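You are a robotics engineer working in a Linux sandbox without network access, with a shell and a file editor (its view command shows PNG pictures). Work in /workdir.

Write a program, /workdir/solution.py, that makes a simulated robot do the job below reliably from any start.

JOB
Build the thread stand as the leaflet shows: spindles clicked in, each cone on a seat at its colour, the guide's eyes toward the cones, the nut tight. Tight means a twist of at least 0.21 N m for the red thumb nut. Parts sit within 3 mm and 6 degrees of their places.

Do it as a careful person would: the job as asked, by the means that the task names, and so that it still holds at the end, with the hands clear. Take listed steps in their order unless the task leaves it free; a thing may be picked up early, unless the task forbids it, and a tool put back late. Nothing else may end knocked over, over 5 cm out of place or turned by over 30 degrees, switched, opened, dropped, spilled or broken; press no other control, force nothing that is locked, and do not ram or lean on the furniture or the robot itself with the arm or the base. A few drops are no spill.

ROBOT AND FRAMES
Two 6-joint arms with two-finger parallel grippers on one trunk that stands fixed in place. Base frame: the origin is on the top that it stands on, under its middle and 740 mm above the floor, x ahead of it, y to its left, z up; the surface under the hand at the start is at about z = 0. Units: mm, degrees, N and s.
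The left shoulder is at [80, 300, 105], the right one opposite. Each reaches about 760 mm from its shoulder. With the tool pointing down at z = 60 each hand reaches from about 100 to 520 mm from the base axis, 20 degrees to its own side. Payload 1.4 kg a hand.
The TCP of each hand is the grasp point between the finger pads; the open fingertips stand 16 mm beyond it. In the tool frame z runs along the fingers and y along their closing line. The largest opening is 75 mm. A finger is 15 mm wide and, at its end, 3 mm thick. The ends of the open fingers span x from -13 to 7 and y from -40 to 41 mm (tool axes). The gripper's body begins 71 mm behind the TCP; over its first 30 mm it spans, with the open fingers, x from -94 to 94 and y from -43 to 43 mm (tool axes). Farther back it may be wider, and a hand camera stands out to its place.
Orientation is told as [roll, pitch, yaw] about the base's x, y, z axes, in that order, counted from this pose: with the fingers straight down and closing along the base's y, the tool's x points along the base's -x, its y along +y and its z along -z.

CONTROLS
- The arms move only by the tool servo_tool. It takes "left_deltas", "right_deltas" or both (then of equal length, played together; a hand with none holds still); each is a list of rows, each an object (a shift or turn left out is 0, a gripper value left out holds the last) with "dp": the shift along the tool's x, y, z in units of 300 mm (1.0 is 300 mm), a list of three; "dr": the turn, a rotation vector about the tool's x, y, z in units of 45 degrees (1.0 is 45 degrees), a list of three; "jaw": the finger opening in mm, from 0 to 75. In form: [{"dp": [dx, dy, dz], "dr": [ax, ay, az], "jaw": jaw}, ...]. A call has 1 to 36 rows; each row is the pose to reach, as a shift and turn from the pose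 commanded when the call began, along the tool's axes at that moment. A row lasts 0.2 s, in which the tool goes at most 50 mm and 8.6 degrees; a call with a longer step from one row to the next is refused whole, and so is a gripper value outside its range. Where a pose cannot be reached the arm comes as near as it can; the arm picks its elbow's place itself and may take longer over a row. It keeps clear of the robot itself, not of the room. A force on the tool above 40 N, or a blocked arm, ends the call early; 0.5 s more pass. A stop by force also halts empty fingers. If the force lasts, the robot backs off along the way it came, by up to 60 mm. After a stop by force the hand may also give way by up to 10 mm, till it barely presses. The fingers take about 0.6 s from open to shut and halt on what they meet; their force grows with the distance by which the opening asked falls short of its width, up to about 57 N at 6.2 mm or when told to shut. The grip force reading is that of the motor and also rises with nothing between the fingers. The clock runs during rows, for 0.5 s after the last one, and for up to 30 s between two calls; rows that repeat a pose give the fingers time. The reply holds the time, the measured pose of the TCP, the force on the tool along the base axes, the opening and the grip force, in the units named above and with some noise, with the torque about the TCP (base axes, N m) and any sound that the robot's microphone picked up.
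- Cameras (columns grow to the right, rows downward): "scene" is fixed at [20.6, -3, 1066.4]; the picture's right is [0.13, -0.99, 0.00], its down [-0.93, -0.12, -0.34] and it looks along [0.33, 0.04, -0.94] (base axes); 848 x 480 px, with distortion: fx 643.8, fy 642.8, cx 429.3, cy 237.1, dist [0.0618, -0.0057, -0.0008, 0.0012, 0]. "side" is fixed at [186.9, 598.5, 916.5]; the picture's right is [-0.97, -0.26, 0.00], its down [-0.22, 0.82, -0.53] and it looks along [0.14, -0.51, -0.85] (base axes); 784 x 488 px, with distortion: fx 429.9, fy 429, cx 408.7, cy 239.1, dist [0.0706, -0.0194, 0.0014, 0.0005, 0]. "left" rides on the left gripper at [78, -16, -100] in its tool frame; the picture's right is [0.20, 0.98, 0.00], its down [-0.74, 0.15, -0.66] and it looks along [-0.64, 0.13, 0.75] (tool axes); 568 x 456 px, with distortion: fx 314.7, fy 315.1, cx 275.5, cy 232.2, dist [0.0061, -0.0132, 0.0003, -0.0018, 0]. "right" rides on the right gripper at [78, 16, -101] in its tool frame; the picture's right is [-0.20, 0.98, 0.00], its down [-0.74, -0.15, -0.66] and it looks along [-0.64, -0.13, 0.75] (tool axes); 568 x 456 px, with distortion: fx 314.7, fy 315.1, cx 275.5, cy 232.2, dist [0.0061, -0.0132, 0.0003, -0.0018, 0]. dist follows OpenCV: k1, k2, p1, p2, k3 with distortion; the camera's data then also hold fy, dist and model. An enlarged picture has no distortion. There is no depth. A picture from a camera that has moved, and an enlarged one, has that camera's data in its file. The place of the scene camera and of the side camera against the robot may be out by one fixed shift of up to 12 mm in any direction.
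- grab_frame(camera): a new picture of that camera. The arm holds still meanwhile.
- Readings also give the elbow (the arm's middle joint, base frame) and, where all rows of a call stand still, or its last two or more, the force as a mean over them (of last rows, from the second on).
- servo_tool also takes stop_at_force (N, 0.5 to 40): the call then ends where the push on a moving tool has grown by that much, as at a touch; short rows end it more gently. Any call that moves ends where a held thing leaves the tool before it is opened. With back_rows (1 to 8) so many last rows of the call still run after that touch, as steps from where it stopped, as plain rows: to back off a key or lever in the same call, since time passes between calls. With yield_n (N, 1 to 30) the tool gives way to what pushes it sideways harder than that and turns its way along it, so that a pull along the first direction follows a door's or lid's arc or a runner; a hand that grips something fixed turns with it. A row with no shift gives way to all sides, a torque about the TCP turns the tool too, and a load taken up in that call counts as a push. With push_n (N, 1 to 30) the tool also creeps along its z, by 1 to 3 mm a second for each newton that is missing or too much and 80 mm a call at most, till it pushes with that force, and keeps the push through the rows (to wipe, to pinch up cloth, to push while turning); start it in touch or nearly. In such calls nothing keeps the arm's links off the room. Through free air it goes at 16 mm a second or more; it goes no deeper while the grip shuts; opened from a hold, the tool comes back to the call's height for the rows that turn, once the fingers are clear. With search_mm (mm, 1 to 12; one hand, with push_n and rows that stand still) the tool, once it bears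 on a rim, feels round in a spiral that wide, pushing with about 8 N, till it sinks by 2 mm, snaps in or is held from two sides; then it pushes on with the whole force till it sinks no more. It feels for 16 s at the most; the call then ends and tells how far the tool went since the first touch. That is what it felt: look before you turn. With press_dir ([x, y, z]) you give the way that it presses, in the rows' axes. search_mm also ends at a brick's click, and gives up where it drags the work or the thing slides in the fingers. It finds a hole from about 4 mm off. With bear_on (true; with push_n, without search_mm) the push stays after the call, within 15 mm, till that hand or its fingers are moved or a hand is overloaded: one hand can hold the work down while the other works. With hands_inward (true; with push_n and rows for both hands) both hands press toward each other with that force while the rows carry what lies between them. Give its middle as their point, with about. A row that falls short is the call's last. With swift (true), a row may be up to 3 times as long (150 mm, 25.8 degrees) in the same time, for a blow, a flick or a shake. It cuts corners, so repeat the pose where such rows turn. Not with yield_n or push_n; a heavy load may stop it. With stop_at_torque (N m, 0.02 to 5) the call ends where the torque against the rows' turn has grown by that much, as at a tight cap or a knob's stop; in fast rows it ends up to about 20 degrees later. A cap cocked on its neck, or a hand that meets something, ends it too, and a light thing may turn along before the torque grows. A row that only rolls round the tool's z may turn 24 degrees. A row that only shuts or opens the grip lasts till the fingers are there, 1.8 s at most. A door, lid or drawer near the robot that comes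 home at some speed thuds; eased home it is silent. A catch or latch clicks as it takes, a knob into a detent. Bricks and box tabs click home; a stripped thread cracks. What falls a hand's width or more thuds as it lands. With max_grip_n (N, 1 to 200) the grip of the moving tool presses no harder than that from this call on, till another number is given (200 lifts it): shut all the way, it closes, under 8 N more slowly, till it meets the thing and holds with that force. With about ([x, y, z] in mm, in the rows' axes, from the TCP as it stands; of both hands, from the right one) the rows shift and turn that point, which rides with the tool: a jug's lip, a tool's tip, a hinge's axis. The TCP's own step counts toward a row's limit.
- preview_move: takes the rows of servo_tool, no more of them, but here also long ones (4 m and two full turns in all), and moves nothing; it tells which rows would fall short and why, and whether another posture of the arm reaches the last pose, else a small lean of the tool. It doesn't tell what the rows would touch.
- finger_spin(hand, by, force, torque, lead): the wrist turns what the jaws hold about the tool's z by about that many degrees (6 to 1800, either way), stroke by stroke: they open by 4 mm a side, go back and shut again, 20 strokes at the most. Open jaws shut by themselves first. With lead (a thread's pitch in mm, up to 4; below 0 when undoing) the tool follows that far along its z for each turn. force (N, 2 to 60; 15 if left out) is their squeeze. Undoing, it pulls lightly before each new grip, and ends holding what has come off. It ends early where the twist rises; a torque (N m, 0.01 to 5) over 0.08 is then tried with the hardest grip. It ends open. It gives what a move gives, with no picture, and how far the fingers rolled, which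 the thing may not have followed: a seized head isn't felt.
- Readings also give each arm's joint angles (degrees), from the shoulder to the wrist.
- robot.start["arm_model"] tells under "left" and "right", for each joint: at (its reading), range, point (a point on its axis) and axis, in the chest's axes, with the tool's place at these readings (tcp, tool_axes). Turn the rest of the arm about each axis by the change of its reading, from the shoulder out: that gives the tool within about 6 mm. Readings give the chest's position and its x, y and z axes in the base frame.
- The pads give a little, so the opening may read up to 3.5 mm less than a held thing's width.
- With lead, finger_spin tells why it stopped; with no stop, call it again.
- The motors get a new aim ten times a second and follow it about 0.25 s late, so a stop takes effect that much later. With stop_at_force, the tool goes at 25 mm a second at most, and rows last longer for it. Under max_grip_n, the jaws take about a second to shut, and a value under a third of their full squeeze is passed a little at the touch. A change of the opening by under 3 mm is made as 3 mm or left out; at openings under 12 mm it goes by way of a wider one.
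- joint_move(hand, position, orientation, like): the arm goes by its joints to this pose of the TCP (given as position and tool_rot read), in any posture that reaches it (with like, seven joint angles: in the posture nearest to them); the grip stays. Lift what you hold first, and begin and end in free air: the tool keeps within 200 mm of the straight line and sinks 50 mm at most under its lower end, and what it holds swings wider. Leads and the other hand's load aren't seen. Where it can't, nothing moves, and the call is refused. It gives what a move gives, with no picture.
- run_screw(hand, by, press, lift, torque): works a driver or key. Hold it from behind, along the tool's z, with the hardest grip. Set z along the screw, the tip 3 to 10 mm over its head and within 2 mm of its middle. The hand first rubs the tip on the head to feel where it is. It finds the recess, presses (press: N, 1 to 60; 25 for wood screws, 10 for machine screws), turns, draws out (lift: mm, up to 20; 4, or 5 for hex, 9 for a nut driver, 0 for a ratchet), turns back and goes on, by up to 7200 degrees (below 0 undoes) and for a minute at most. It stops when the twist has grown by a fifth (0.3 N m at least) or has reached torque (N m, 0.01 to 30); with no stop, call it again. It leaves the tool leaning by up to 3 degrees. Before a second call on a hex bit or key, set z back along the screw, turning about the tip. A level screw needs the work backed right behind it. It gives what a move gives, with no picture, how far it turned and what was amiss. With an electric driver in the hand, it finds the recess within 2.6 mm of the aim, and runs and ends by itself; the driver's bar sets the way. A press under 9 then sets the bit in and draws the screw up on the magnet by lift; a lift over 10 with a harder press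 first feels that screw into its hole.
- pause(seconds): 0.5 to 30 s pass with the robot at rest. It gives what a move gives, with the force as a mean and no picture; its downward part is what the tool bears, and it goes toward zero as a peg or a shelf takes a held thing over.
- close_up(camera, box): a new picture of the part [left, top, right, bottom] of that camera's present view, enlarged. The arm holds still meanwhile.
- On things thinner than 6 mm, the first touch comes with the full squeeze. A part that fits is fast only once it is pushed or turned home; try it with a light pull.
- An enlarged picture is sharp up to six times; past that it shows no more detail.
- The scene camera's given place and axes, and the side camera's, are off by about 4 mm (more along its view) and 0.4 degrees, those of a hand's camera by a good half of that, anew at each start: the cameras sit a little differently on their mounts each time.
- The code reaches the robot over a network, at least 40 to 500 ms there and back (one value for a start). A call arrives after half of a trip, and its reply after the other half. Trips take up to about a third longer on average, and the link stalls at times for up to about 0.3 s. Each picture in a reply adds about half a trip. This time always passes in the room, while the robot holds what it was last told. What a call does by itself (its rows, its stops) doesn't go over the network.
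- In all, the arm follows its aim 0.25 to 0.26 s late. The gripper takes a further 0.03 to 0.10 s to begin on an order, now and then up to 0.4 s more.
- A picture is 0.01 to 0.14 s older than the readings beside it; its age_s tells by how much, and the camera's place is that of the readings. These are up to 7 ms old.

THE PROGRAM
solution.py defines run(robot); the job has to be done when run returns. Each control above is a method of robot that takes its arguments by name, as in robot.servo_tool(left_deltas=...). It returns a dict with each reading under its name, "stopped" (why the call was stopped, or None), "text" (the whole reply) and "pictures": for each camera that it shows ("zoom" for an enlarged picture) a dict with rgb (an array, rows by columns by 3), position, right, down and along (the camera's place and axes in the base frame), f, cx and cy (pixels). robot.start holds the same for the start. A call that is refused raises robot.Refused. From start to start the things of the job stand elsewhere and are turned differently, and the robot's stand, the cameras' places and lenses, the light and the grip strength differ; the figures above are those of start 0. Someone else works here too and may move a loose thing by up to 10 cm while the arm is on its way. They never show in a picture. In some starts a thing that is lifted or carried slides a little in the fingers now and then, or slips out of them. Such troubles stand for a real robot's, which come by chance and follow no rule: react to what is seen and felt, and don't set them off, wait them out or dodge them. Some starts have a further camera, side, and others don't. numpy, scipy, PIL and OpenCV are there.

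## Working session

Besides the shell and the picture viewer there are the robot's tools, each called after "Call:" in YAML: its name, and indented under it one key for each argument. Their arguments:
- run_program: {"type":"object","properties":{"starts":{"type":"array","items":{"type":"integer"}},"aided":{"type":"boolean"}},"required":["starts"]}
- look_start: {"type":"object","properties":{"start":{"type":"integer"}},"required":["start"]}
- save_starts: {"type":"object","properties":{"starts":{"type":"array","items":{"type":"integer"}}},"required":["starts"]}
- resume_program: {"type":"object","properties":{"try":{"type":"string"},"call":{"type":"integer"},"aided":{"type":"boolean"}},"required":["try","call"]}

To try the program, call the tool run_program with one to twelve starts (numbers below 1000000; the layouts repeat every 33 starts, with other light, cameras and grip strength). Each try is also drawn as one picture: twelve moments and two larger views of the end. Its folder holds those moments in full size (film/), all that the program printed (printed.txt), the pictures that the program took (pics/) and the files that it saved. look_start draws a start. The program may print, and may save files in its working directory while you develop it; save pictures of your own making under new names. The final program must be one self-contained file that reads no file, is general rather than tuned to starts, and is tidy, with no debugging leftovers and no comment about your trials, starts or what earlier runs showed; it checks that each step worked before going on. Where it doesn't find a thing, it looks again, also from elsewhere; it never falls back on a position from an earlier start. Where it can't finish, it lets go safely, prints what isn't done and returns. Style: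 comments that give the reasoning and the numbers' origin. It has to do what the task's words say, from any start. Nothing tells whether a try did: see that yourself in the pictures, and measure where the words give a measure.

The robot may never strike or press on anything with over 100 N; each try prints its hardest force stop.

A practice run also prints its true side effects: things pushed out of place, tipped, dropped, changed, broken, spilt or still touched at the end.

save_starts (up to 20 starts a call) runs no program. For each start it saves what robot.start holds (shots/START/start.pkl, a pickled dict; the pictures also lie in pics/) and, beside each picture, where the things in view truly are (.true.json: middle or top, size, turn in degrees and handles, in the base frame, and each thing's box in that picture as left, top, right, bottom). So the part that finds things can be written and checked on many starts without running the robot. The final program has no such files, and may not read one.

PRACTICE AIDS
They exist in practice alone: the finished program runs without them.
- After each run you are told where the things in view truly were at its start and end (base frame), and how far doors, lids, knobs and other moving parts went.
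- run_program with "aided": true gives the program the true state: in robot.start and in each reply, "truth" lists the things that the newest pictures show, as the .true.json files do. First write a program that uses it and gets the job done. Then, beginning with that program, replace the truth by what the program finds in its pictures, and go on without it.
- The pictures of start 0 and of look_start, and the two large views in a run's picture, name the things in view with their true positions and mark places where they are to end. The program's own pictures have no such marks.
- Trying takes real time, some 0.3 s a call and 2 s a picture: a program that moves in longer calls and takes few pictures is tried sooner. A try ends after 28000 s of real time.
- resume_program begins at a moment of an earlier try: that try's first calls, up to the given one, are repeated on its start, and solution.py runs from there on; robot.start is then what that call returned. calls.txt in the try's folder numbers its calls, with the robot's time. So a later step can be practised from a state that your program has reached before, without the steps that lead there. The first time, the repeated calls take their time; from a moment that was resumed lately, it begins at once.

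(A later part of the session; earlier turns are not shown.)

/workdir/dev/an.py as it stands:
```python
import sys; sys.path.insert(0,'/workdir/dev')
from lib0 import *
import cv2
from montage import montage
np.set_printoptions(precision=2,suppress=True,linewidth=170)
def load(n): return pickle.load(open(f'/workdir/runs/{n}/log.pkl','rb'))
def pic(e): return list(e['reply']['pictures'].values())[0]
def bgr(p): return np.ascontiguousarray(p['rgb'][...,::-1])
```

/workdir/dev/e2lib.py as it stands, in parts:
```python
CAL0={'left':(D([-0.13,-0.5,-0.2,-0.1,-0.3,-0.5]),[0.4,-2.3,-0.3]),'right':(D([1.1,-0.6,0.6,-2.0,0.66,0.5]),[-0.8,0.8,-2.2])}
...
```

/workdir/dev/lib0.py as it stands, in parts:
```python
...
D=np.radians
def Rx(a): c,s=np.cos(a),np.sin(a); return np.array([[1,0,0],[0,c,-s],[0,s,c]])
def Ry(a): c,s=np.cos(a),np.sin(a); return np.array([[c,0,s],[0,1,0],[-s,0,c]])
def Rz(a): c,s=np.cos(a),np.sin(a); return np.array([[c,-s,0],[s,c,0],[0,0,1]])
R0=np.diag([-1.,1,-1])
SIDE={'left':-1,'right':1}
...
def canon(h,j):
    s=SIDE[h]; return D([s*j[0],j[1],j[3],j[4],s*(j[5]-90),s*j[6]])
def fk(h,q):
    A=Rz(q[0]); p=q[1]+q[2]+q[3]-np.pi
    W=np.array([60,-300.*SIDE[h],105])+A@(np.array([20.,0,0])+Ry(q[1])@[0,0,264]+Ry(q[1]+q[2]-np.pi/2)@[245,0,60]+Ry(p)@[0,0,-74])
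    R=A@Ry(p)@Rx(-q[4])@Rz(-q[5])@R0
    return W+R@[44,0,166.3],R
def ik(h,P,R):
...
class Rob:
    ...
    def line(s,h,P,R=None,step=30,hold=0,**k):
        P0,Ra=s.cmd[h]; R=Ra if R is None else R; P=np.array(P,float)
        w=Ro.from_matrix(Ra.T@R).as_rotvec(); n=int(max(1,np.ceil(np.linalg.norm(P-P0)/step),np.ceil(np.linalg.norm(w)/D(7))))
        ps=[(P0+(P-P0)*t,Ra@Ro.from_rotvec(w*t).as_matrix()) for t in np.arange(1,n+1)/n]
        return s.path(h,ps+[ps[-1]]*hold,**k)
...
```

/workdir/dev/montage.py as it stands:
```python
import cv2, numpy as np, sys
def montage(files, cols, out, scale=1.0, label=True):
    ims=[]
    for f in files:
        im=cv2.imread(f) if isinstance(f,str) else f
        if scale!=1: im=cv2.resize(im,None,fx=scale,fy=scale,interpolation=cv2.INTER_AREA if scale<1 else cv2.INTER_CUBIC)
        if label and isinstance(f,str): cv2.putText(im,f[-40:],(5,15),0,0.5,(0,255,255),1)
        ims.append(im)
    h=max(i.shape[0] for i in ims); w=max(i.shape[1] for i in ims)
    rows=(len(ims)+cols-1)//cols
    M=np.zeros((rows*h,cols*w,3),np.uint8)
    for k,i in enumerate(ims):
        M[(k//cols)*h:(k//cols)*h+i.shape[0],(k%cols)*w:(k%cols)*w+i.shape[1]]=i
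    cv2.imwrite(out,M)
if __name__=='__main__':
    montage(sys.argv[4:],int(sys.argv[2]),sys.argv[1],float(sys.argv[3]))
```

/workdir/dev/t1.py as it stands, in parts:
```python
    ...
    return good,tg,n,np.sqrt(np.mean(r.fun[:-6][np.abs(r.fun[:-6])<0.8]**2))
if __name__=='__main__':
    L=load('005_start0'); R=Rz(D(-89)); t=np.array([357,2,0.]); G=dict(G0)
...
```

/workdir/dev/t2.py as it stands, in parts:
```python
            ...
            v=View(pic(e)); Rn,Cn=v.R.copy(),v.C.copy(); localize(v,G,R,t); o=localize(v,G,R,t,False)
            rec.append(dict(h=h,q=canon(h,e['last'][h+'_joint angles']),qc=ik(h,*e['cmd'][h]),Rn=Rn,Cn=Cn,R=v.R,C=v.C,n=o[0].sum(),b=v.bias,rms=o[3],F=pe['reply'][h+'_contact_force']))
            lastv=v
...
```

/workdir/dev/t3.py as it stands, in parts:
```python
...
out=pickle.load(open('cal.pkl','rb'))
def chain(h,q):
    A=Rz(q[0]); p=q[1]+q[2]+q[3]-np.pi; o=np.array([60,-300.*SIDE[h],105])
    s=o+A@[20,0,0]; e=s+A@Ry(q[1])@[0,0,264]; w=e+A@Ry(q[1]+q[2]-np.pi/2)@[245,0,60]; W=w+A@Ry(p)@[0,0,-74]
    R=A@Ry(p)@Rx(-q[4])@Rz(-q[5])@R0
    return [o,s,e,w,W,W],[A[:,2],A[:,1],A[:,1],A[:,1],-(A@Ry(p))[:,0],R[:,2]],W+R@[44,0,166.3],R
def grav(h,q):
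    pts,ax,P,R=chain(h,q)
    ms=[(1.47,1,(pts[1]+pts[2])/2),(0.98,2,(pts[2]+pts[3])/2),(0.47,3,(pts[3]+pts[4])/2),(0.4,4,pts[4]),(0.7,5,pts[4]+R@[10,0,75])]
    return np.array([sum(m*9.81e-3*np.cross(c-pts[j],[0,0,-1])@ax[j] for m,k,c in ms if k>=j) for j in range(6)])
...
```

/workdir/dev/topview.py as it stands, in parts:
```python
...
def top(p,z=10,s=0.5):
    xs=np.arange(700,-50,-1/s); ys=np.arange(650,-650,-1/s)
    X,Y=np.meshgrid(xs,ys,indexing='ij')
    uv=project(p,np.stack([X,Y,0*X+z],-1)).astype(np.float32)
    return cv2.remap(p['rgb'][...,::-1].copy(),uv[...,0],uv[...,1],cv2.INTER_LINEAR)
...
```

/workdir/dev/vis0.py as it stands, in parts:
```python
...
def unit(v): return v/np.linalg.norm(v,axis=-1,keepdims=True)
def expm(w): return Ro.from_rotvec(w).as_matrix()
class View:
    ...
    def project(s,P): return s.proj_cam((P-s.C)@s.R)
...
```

View /workdir/dev/m1.png

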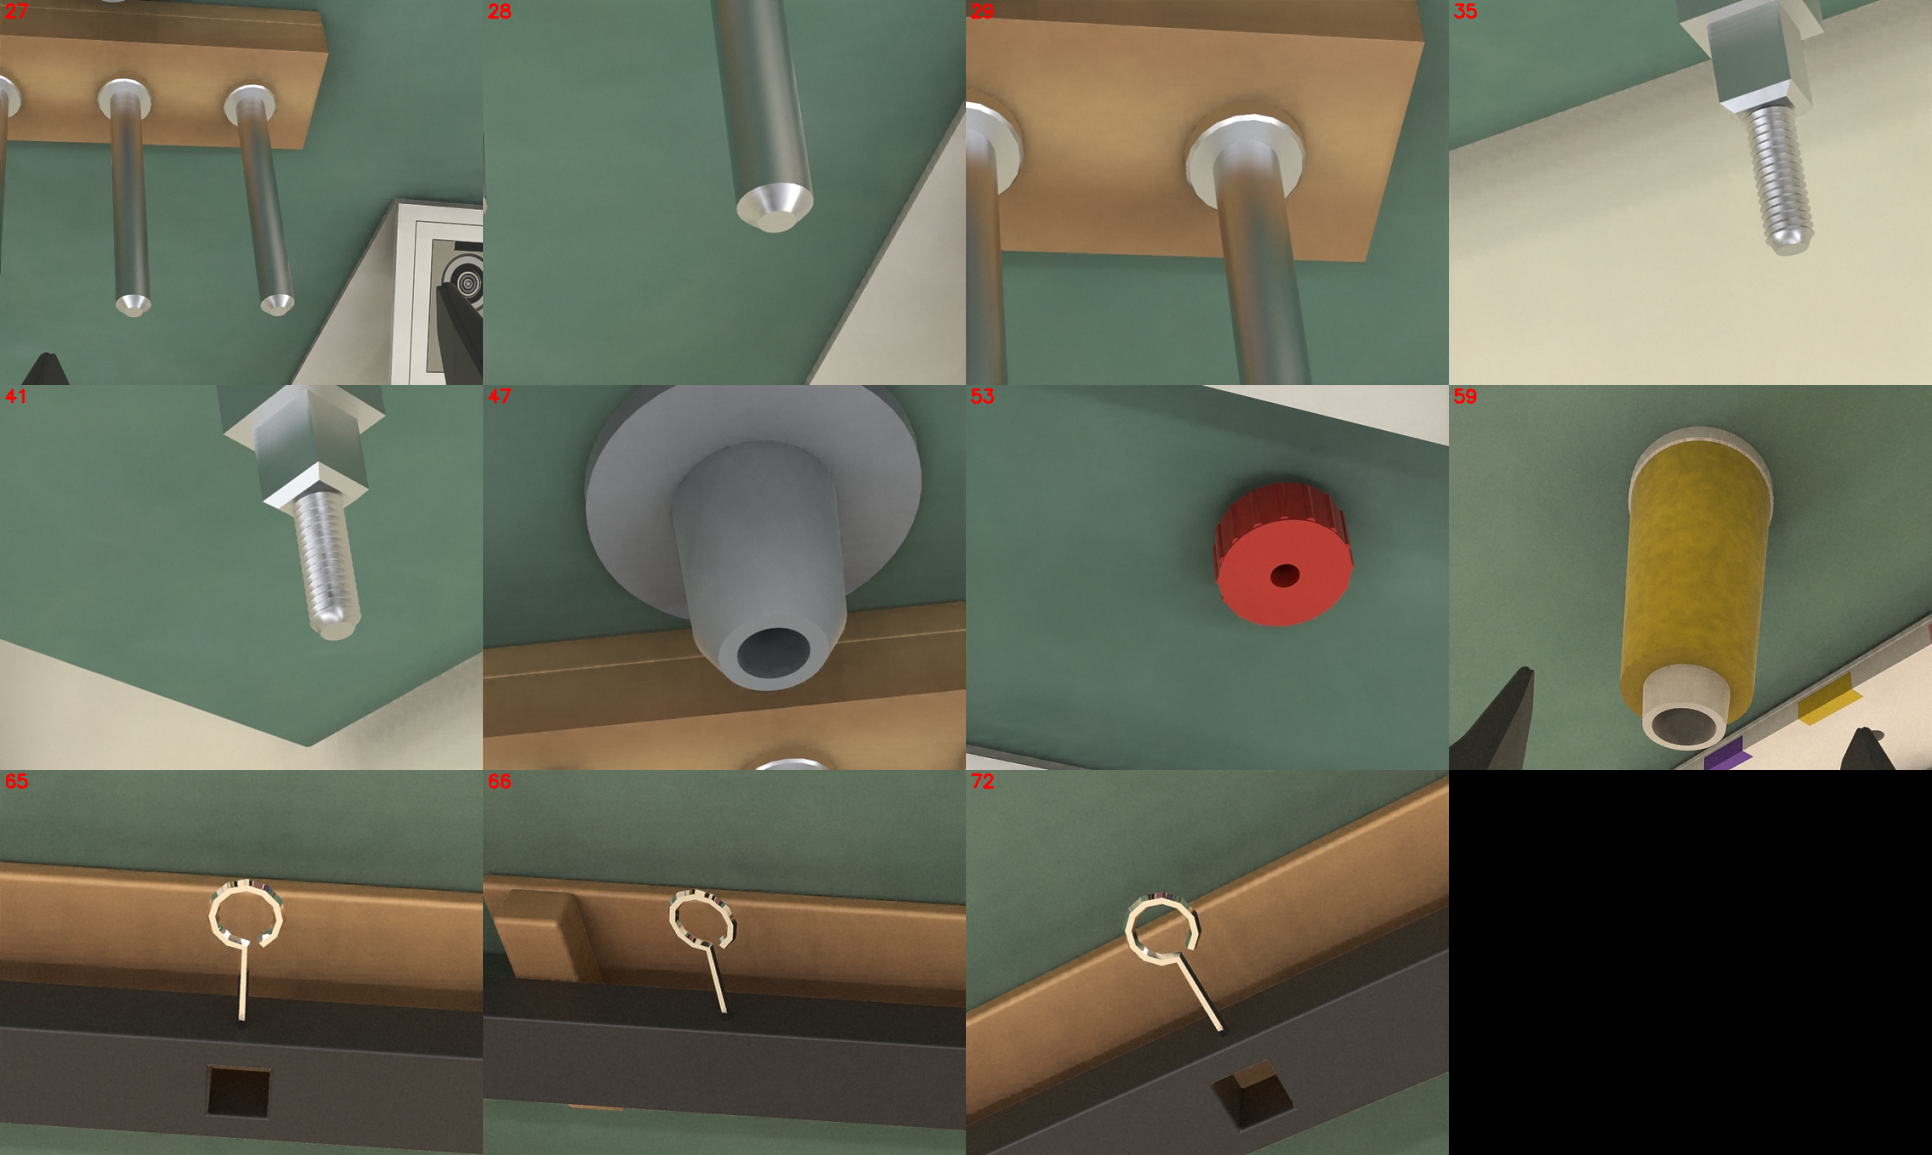

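View /workdir/dev/m2.png

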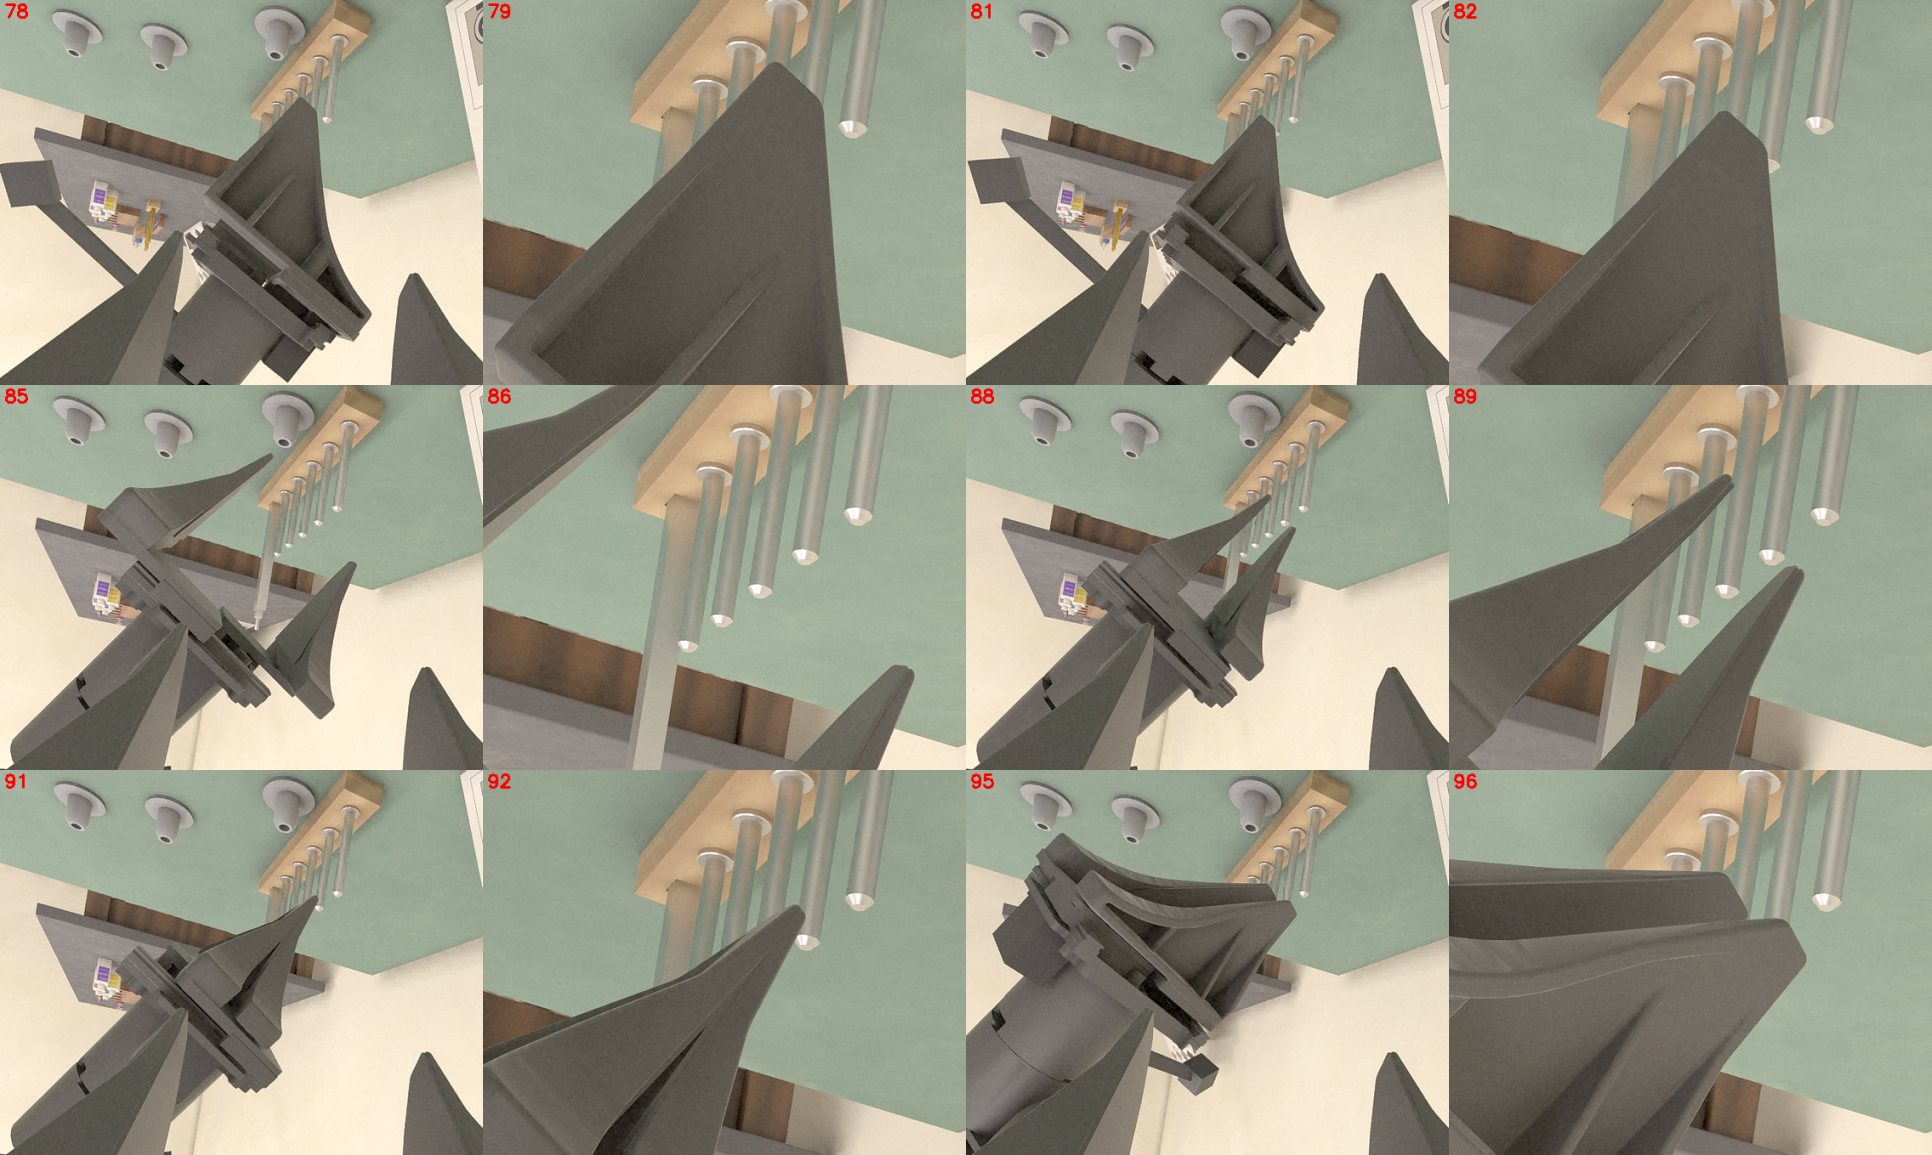

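```bash
cd /workdir/dev; cat > t6.py <<'E'
from an import *
from vis0 import *
exec(open('e2lib.py').read())
L=load('007_start0')
def tview(e):
    h=e['args']['camera']; v=View(pic(e)); q=canon(h,e['last'][h+'_joint angles']); P,R=fk(h,q); P2,R2=fk(h,q+CAL0[h][0])
    v.C=P2+R2@(R.T@(v.C-P)+CAL0[h][1]); v.R=R2@R.T@v.R; return v
def grid(v,O,a,b,ra,rb,s,step=5,gam=1):
    A,B=np.meshgrid(np.arange(ra[0],ra[1],1/s),np.arange(rb[1],rb[0],-1/s)); uv=v.project(O+A[...,None]*a+B[...,None]*b).astype(np.float32)
    im=cv2.remap(bgr(v.p),uv[...,0],uv[...,1],cv2.INTER_CUBIC); im=(255*(im/255.)**gam).astype(np.uint8); ov=im.copy()
    for x in range(int(np.ceil(ra[0]/step))*step,int(ra[1]),step):
        u=int((x-ra[0])*s); cv2.line(ov,(u,0),(u,9999),(255,255,0),1)
        if x%(2*step)==0: cv2.putText(im,str(x),(u+2,12),0,.4,(0,0,255))
    for y in range(int(np.ceil(rb[0]/step))*step,int(rb[1]),step):
        u=int((rb[1]-y)*s); cv2.line(ov,(0,u),(9999,u),(255,255,0),1)
        if y%(2*step)==0: cv2.putText(im,str(y),(2,u-2),0,.4,(0,0,255))
    return cv2.addWeighted(im,.75,ov,.25,0)
def side(i,xy,ra,rb,s,step=5):
    v=tview(L[i]); O=np.array([*xy,0.]); d=O-v.C; d[2]=0; d=unit(d); return grid(v,O,np.cross(d,[0,0,1]),np.array([0,0,1.]),ra,rb,s,step)
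if __name__=='__main__':
    ims=[side(27,(485,-205),(-30,30),(0,115),5),side(35,(485,-415),(-15,15),(160,205),13),side(47,(435,-250),(-35,35),(-20,50),7),side(59,(191,31),(-40,40),(-20,115),4.4)]
    H=max(i.shape[0] for i in ims); top=np.hstack([np.pad(i,((0,H-i.shape[0]),(0,4),(0,0))) for i in ims])
    e=L[81]; v=tview(e); P,R=fk('right',canon('right',e['last']['right_joint angles'])+CAL0['right'][0])
    g=grid(v,P+R[:,1]*10,R[:,0],R[:,2],(-110,120),(-150,25),3.2,10,.6)
    g2=grid(tview(L[82]),P+R[:,1]*12,R[:,0],R[:,2],(-30,20),(-35,25),9,5,.6)
    b=grid(tview(L[65]),np.array([487,250,26.]),np.array([0,1.,0]),np.array([1.,0,0]),(-20,20),(-35,28),9)
    ims=[g,g2,b]; H=max(i.shape[0] for i in ims); bot=np.hstack([np.pad(i,((0,H-i.shape[0]),(0,4),(0,0))) for i in ims])
    W=max(top.shape[1],bot.shape[1]); cv2.imwrite('m1.png',np.vstack([np.pad(i,((0,4),(0,W-i.shape[1]),(0,0))) for i in(top,bot)]))
E
python3 t6.py
```

```text
(no output)
```

View /workdir/dev/m1.png

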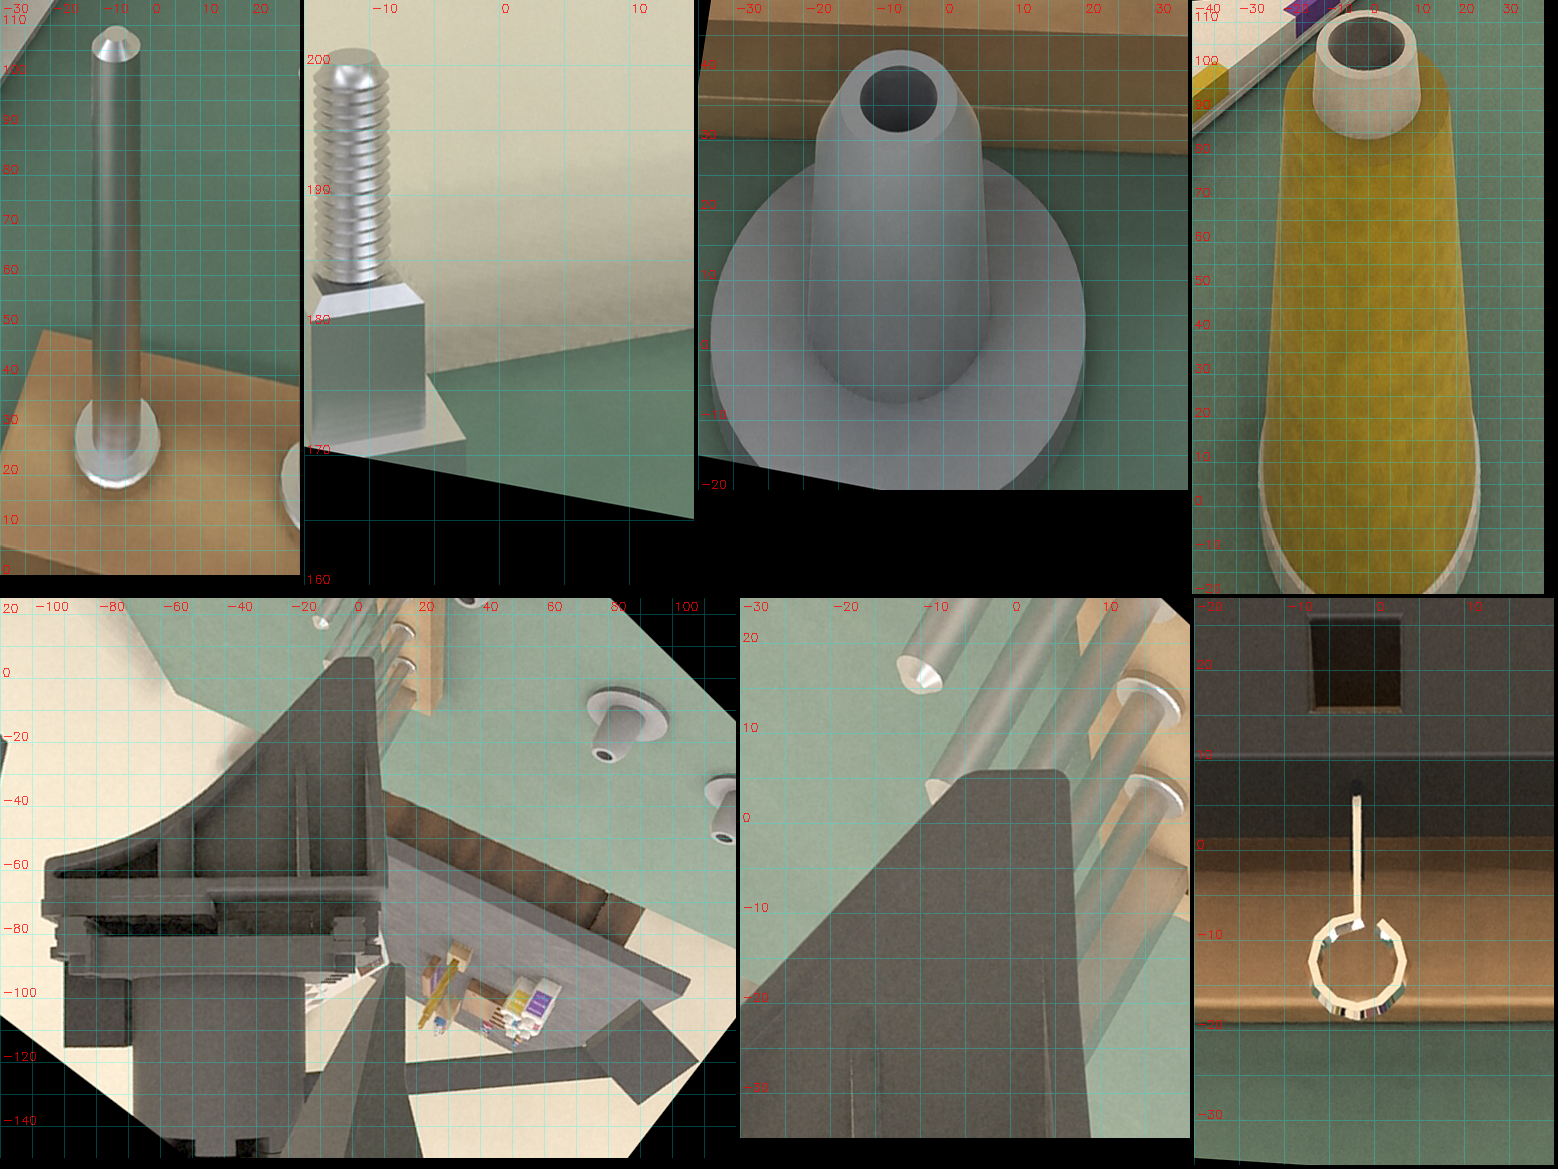

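```bash
cd /workdir/dev; cat > t7.py <<'E'
from t3 import *
def fkx(h,q,x,g,dr):
    # x: 0-5 offsets, 6-11 cam, 12-14 base shift, 15-16 base tilt, 17-21 link lengths, 22-25 axis skews, 26-31 sag, 32-37 play
    q=q+D(x[:6]+x[26:32]*g+x[32:38]*dr)
    A=expm(D([x[15],x[16],0]))@Rz(q[0]); A1=A@Rx(D(x[22]))@Ry(q[1]); A2=A1@Rz(D(x[23]))@Ry(q[2]-np.pi/2); A3=A2@Rx(D(x[24]))@Ry(q[3]-np.pi/2)
    W=np.array([60,-300.*SIDE[h],60])+x[12:15]+A@[20+x[17],x[21],45]+A1@[0,0,264+x[18]]+A2@[245+x[19],0,60]+A3@[0,0,-74+x[20]]
    R=A3@Rx(-q[4])@Ry(D(x[25]))@Rz(-q[5])@R0
    return W+R@[44,0,166.3],R
groups=dict(off=(range(6),3),cam=(range(6,9),4),camr=(range(9,12),.5),shift=(range(12,15),6),tilt=((15,16),.7),link=(range(17,22),3),skew=(range(22,26),.5),sag=((27,28,29,30),.3),play=((32,33,34,35,36,37),.2))
def fit(name,h,use):
    rs=[r for r in out[name] if r['h']==h]
    for i,r in enumerate(rs): r['g']=grav(h,r['q']); r['dir']=np.sign(r['q']-rs[i-1]['q'])*(i>0)
    cR=Ro.from_matrix([fk(h,r['q'])[1].T@r['Rn'] for r in rs]).mean().as_matrix(); cp=np.mean([fk(h,r['q'])[1].T@(r['Cn']-fk(h,r['q'])[0]) for r in rs],0)
    idx=np.array([i for u in use for i in groups[u][0]]); sig=np.array([groups[u][1] for u in use for i in groups[u][0]])
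    c0=np.array([262,-129,0] if '20' in name else [357,2,0.])
    def res(y):
        x=np.zeros(38); x[idx]=y[3:]; o=[]
        for r in rs:
            P,R=fkx(h,r['q'],x,r['g'],r['dir']); Rw=Rz(D(y[2])); C=P+R@(cp+x[6:9]); Rc=R@cR@expm(D(x[9:12]))
            C=Rw@(C-c0)+c0+[y[0],y[1],0]; Rc=Rw@Rc
            w=Ro.from_matrix(Rc@r['R'].T).as_rotvec(); look=r['R'][:,2]*280
            o.append(np.r_[C-r['C']+np.cross(w,look),np.degrees(w)*3]/0.4)
        return np.r_[np.concatenate(o),y[:3]/0.3,y[3:]/sig]
    s=least_squares(res,np.zeros(3+len(idx))); x=np.zeros(38); x[idx]=s.x[3:]; e=s.fun[:6*len(rs)].reshape(-1,6)*.4
    return s.cost*2,e,x,s.x[:3],cp,cR
if __name__=='__main__':
  b=['off','cam','camr']
  for use in (b,b+['play'],b+['play','sag'],b+['play','shift'],b+['play','tilt'],b+['play','link'],b+['play','skew'],b+['play','sag','shift'],b+['play','sag','shift','tilt'],list(groups)):
    rr=[fit(n,h,use) for n in out for h in SIDE]; print(use[3:],[int(r[0]) for r in rr])
  for r in rr: print(r[1].std(0),r[3],{k:r[2][list(v[0])].round(2).tolist() for k,v in groups.items()})
E
time python3 t7.py
```

```text
[] [279, 529, 273, 484, 789, 391]
['play'] [147, 370, 161, 357, 542, 292]
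['play', 'sag'] [94, 230, 115, 217, 506, 164]
['play', 'shift'] [89, 154, 101, 162, 416, 250]
['play', 'tilt'] [118, 255, 132, 247, 221, 278]
['play', 'link'] [87, 217, 101, 191, 436, 216]
['play', 'skew'] [136, 343, 148, 319, 393, 275]
['play', 'sag', 'shift'] [69, 126, 85, 132, 407, 159]
['play', 'sag', 'shift', 'tilt'] [53, 67, 67, 76, 119, 137]
['shift', 'tilt', 'link', 'skew', 'sag', 'play'] [49, 57, 63, 62, 103, 113]
[0.29 0.33 0.25 0.14 0.15 0.2 ] [ 0.    0.   -0.03] {'off': [-0.34, -0.29, -0.73, 0.47, -0.25, -0.5], 'cam': [0.59, -1.87, -3.5], 'camr': [0.12, -0.07, -0.0], 'shift': [1.21, 1.04, -3.55], 'tilt': [0.13, -0.19], 'link': [-0.74, 0.19, -0.18, -1.31, -0.66], 'skew': [-0.0, 0.06, 0.04, -0.19], 'sag': [0.04, 0.07, 0.08, 0.3], 'play': [-0.17, -0.06, -0.01, -0.01, -0.07, -0.03]}
[0.3  0.35 0.23 0.19 0.18 0.19] [-0.02  0.   -0.13] {'off': [-0.11, 0.12, -0.97, -1.52, 0.47, 0.91], 'cam': [-1.99, 0.07, -1.06], 'camr': [-0.15, -0.19, -0.14], 'shift': [-9.53, 0.44, -1.31], 'tilt': [-0.15, -0.72], 'link': [1.01, -0.07, -0.02, -0.47, -1.21], 'skew': [-0.13, 0.11, 0.22, -0.24], 'sag': [0.04, 0.15, 0.12, 0.26], 'play': [-0.16, 0.0, 0.01, -0.01, -0.07, -0.02]}
[0.34 0.43 0.21 0.12 0.18 0.22] [ 0.    0.01 -0.03] {'off': [-0.32, -0.15, -1.45, 0.41, -0.21, -0.37], 'cam': [-1.12, 0.07, -0.77], 'camr': [-0.24, 0.16, 0.13], 'shift': [0.02, 2.32, -3.03], 'tilt': [0.11, -0.25], 'link': [0.53, 1.05, -0.79, -1.04, -0.09], 'skew': [0.09, 0.01, -0.02, -0.07], 'sag': [0.03, 0.18, -0.01, 0.2], 'play': [-0.15, -0.02, -0.03, -0.03, -0.08, -0.03]}
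[0.28 0.27 0.35 0.2  0.25 0.17] [-0.02  0.01 -0.14] {'off': [-0.17, -0.08, -0.85, -1.62, 0.52, 0.86], 'cam': [-0.61, 1.37, -1.97], 'camr': [0.02, 0.13, 0.08], 'shift': [-7.75, 2.67, -2.04], 'tilt': [-0.09, -0.66], 'link': [-0.35, -1.38, -0.57, -0.92, -0.6], 'skew': [-0.11, 0.04, 0.23, -0.18], 'sag': [0.05, 0.14, 0.21, 0.27], 'play': [-0.12, -0.02, -0.0, -0.01, -0.02, -0.02]}
[0.48 0.31 0.33 0.35 0.22 0.21] [-0.02 -0.    0.16] {'off': [-0.53, 0.14, -0.13, -2.17, -1.45, -0.44], 'cam': [3.98, -1.87, -5.62], 'camr': [-0.13, -0.01, 0.03], 'shift': [-7.84, -1.65, -1.63], 'tilt': [-0.16, -1.39], 'link': [0.61, -0.43, 0.34, -0.56, 1.72], 'skew': [0.37, -0.03, -0.15, -0.28], 'sag': [0.06, 0.08, 0.17, 0.23], 'play': [-0.15, -0.01, -0.03, -0.03, -0.09, 0.0]}
[0.31 0.29 0.53 0.33 0.41 0.2 ] [0.01 0.01 0.  ] {'off': [0.35, 0.13, -1.38, 0.35, 1.63, 0.35], 'cam': [0.36, -0.11, -2.64], 'camr': [-0.06, -0.09, -0.06], 'shift': [2.6, 2.13, -1.02], 'tilt': [0.12, -0.53], 'link': [-1.68, -3.01, -2.4, -1.49, -0.47], 'skew': [-0.03, 0.1, 0.24, -0.14], 'sag': [0.15, 0.2, 0.24, 0.29], 'play': [-0.15, -0.06, -0.02, -0.01, -0.03, 0.02]}
real	0m36.042s
user	0m36.165s
sys	0m0.056s
```

```bash
cd /workdir/dev
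python3 - <<'E'
from t3 import *
for run in('007_start0',):
  L=load(run)
  for h in SIDE:
    T=[];G=[]
    for e in L[10:]:
        if e['name']=='servo_tool' and h+'_deltas' in e['args']:
            r=e['reply']; q=canon(h,r[h+'_joint angles']); lag=ik(h,*e['cmd'][h])-q; pts,ax,P,R=chain(h,q)
            F=np.array(r.get(h+'_mean force',r[h+'_contact_force'])); M=np.array(r[h+'_wrist_torque'])
            T.append([np.cross(P-p,F)@a/1000+M@a for p,a in zip(pts,ax)]); G.append(lag)
    T=np.array(T);G=np.array(G)
    for j in range(6):
        A=np.c_[G[:,j],G[:,j]*0+1]; x=np.linalg.lstsq(A,T[:,j],rcond=None)[0]; print(h,j,len(T),x,(A@x-T[:,j]).std().round(3),T[:,j].std().round(3))
E
```

```text
left 0 13 [-40.54   0.02] 0.191 0.302
left 1 13 [3.14 0.16] 0.745 0.746
left 2 13 [-94.14  -0.04] 0.785 1.393
left 3 13 [81.45  0.  ] 0.511 0.891
left 4 13 [-3.25  0.01] 0.134 0.135
left 5 13 [ 3.12 -0.01] 0.073 0.075
right 0 49 [-25.78   0.01] 0.182 0.213
right 1 49 [26.78  0.06] 0.64 0.697
right 2 49 [-99.08  -0.15] 0.84 1.423
right 3 49 [63.35 -0.  ] 0.739 0.94
right 4 49 [6.15 0.01] 0.102 0.106
right 5 49 [-1.24 -0.03] 0.076 0.076
```

```bash
cd /workdir/dev; python3 - <<'E'
from t3 import *
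L=load('007_start0')+load('005_start0')[8:]
h='right'; rec=[]
for e in L[10:]:
    if e['name']=='servo_tool' and h+'_deltas' in e['args']:
        r=e['reply']; q=canon(h,r[h+'_joint angles']); lag=ik(h,*e['cmd'][h])-q; pts,ax,P,R=chain(h,q)
        if np.abs(lag).max()>D(2): continue
        F=np.array(r.get(h+'_mean force',r[h+'_contact_force'])); M=np.array(r[h+'_wrist_torque'])
        Jv=np.array([np.cross(a,P-p)/1000 for p,a in zip(pts,ax)]).T; Jw=np.array(ax).T; rec.append((F,M,Jv,Jw,lag))
print(len(rec))
for name,f in (('pinvJv',lambda Jv,Jw,l:np.vstack([np.linalg.pinv(Jv.T),np.zeros((3,6))])),('inv',lambda Jv,Jw,l:np.linalg.inv(np.vstack([Jv,Jw]).T)),('damped',lambda Jv,Jw,l:np.linalg.solve(np.vstack([Jv,Jw])@np.vstack([Jv,Jw]).T+l*np.eye(6),np.vstack([Jv,Jw])))):
  for l in ((1e-3,1e-2) if name=='damped' else (0,)):
    A=np.array([f(Jv,Jw,l)*lag for F,M,Jv,Jw,lag in rec]); F=np.array([r[0] for r in rec]); M=np.array([r[1] for r in rec])
    x=np.linalg.lstsq(A[:,:3].reshape(-1,6),F.ravel(),rcond=None)[0]; print(name,l,x,(A[:,:3]@x-F).std(0),F.std(0),(A[:,3:]@x-M).std(0),M.std(0))
    if name!='pinvJv': x=np.linalg.lstsq(A[:,3:].reshape(-1,6),M.ravel(),rcond=None)[0]; print('   M',x,(A[:,3:]@x-M).std(0))
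E
```

```text
73
pinvJv 0 [ -25.02  -19.74 -181.34  -21.31   31.86   69.  ] [1.37 1.18 1.55] [2.79 2.11 3.09] [0.04 0.06 0.04] [0.04 0.06 0.04]
inv 0 [-21.06 -25.64 -38.03   2.7  -16.6    3.34] [1.35 1.15 1.45] [2.79 2.11 3.09] [0.5  0.69 0.12] [0.04 0.06 0.04]
   M [ 0.31  1.73 -0.64 -3.5  -2.85 -3.19] [0.03 0.04 0.03]
damped 0.001 [-21.82 -27.19 -41.3    2.32 -16.94   3.16] [1.35 1.15 1.46] [2.79 2.11 3.09] [0.49 0.69 0.12] [0.04 0.06 0.04]
   M [ 0.28  1.9  -0.77 -3.65 -2.89 -3.33] [0.03 0.04 0.03]
damped 0.01 [-28.63 -36.34 -67.92   0.01 -19.42   1.69] [1.37 1.19 1.54] [2.79 2.11 3.09] [0.44 0.62 0.11] [0.04 0.06 0.04]
   M [ 0.22  2.99 -1.85 -4.78 -3.2  -4.26] [0.03 0.04 0.03]
```

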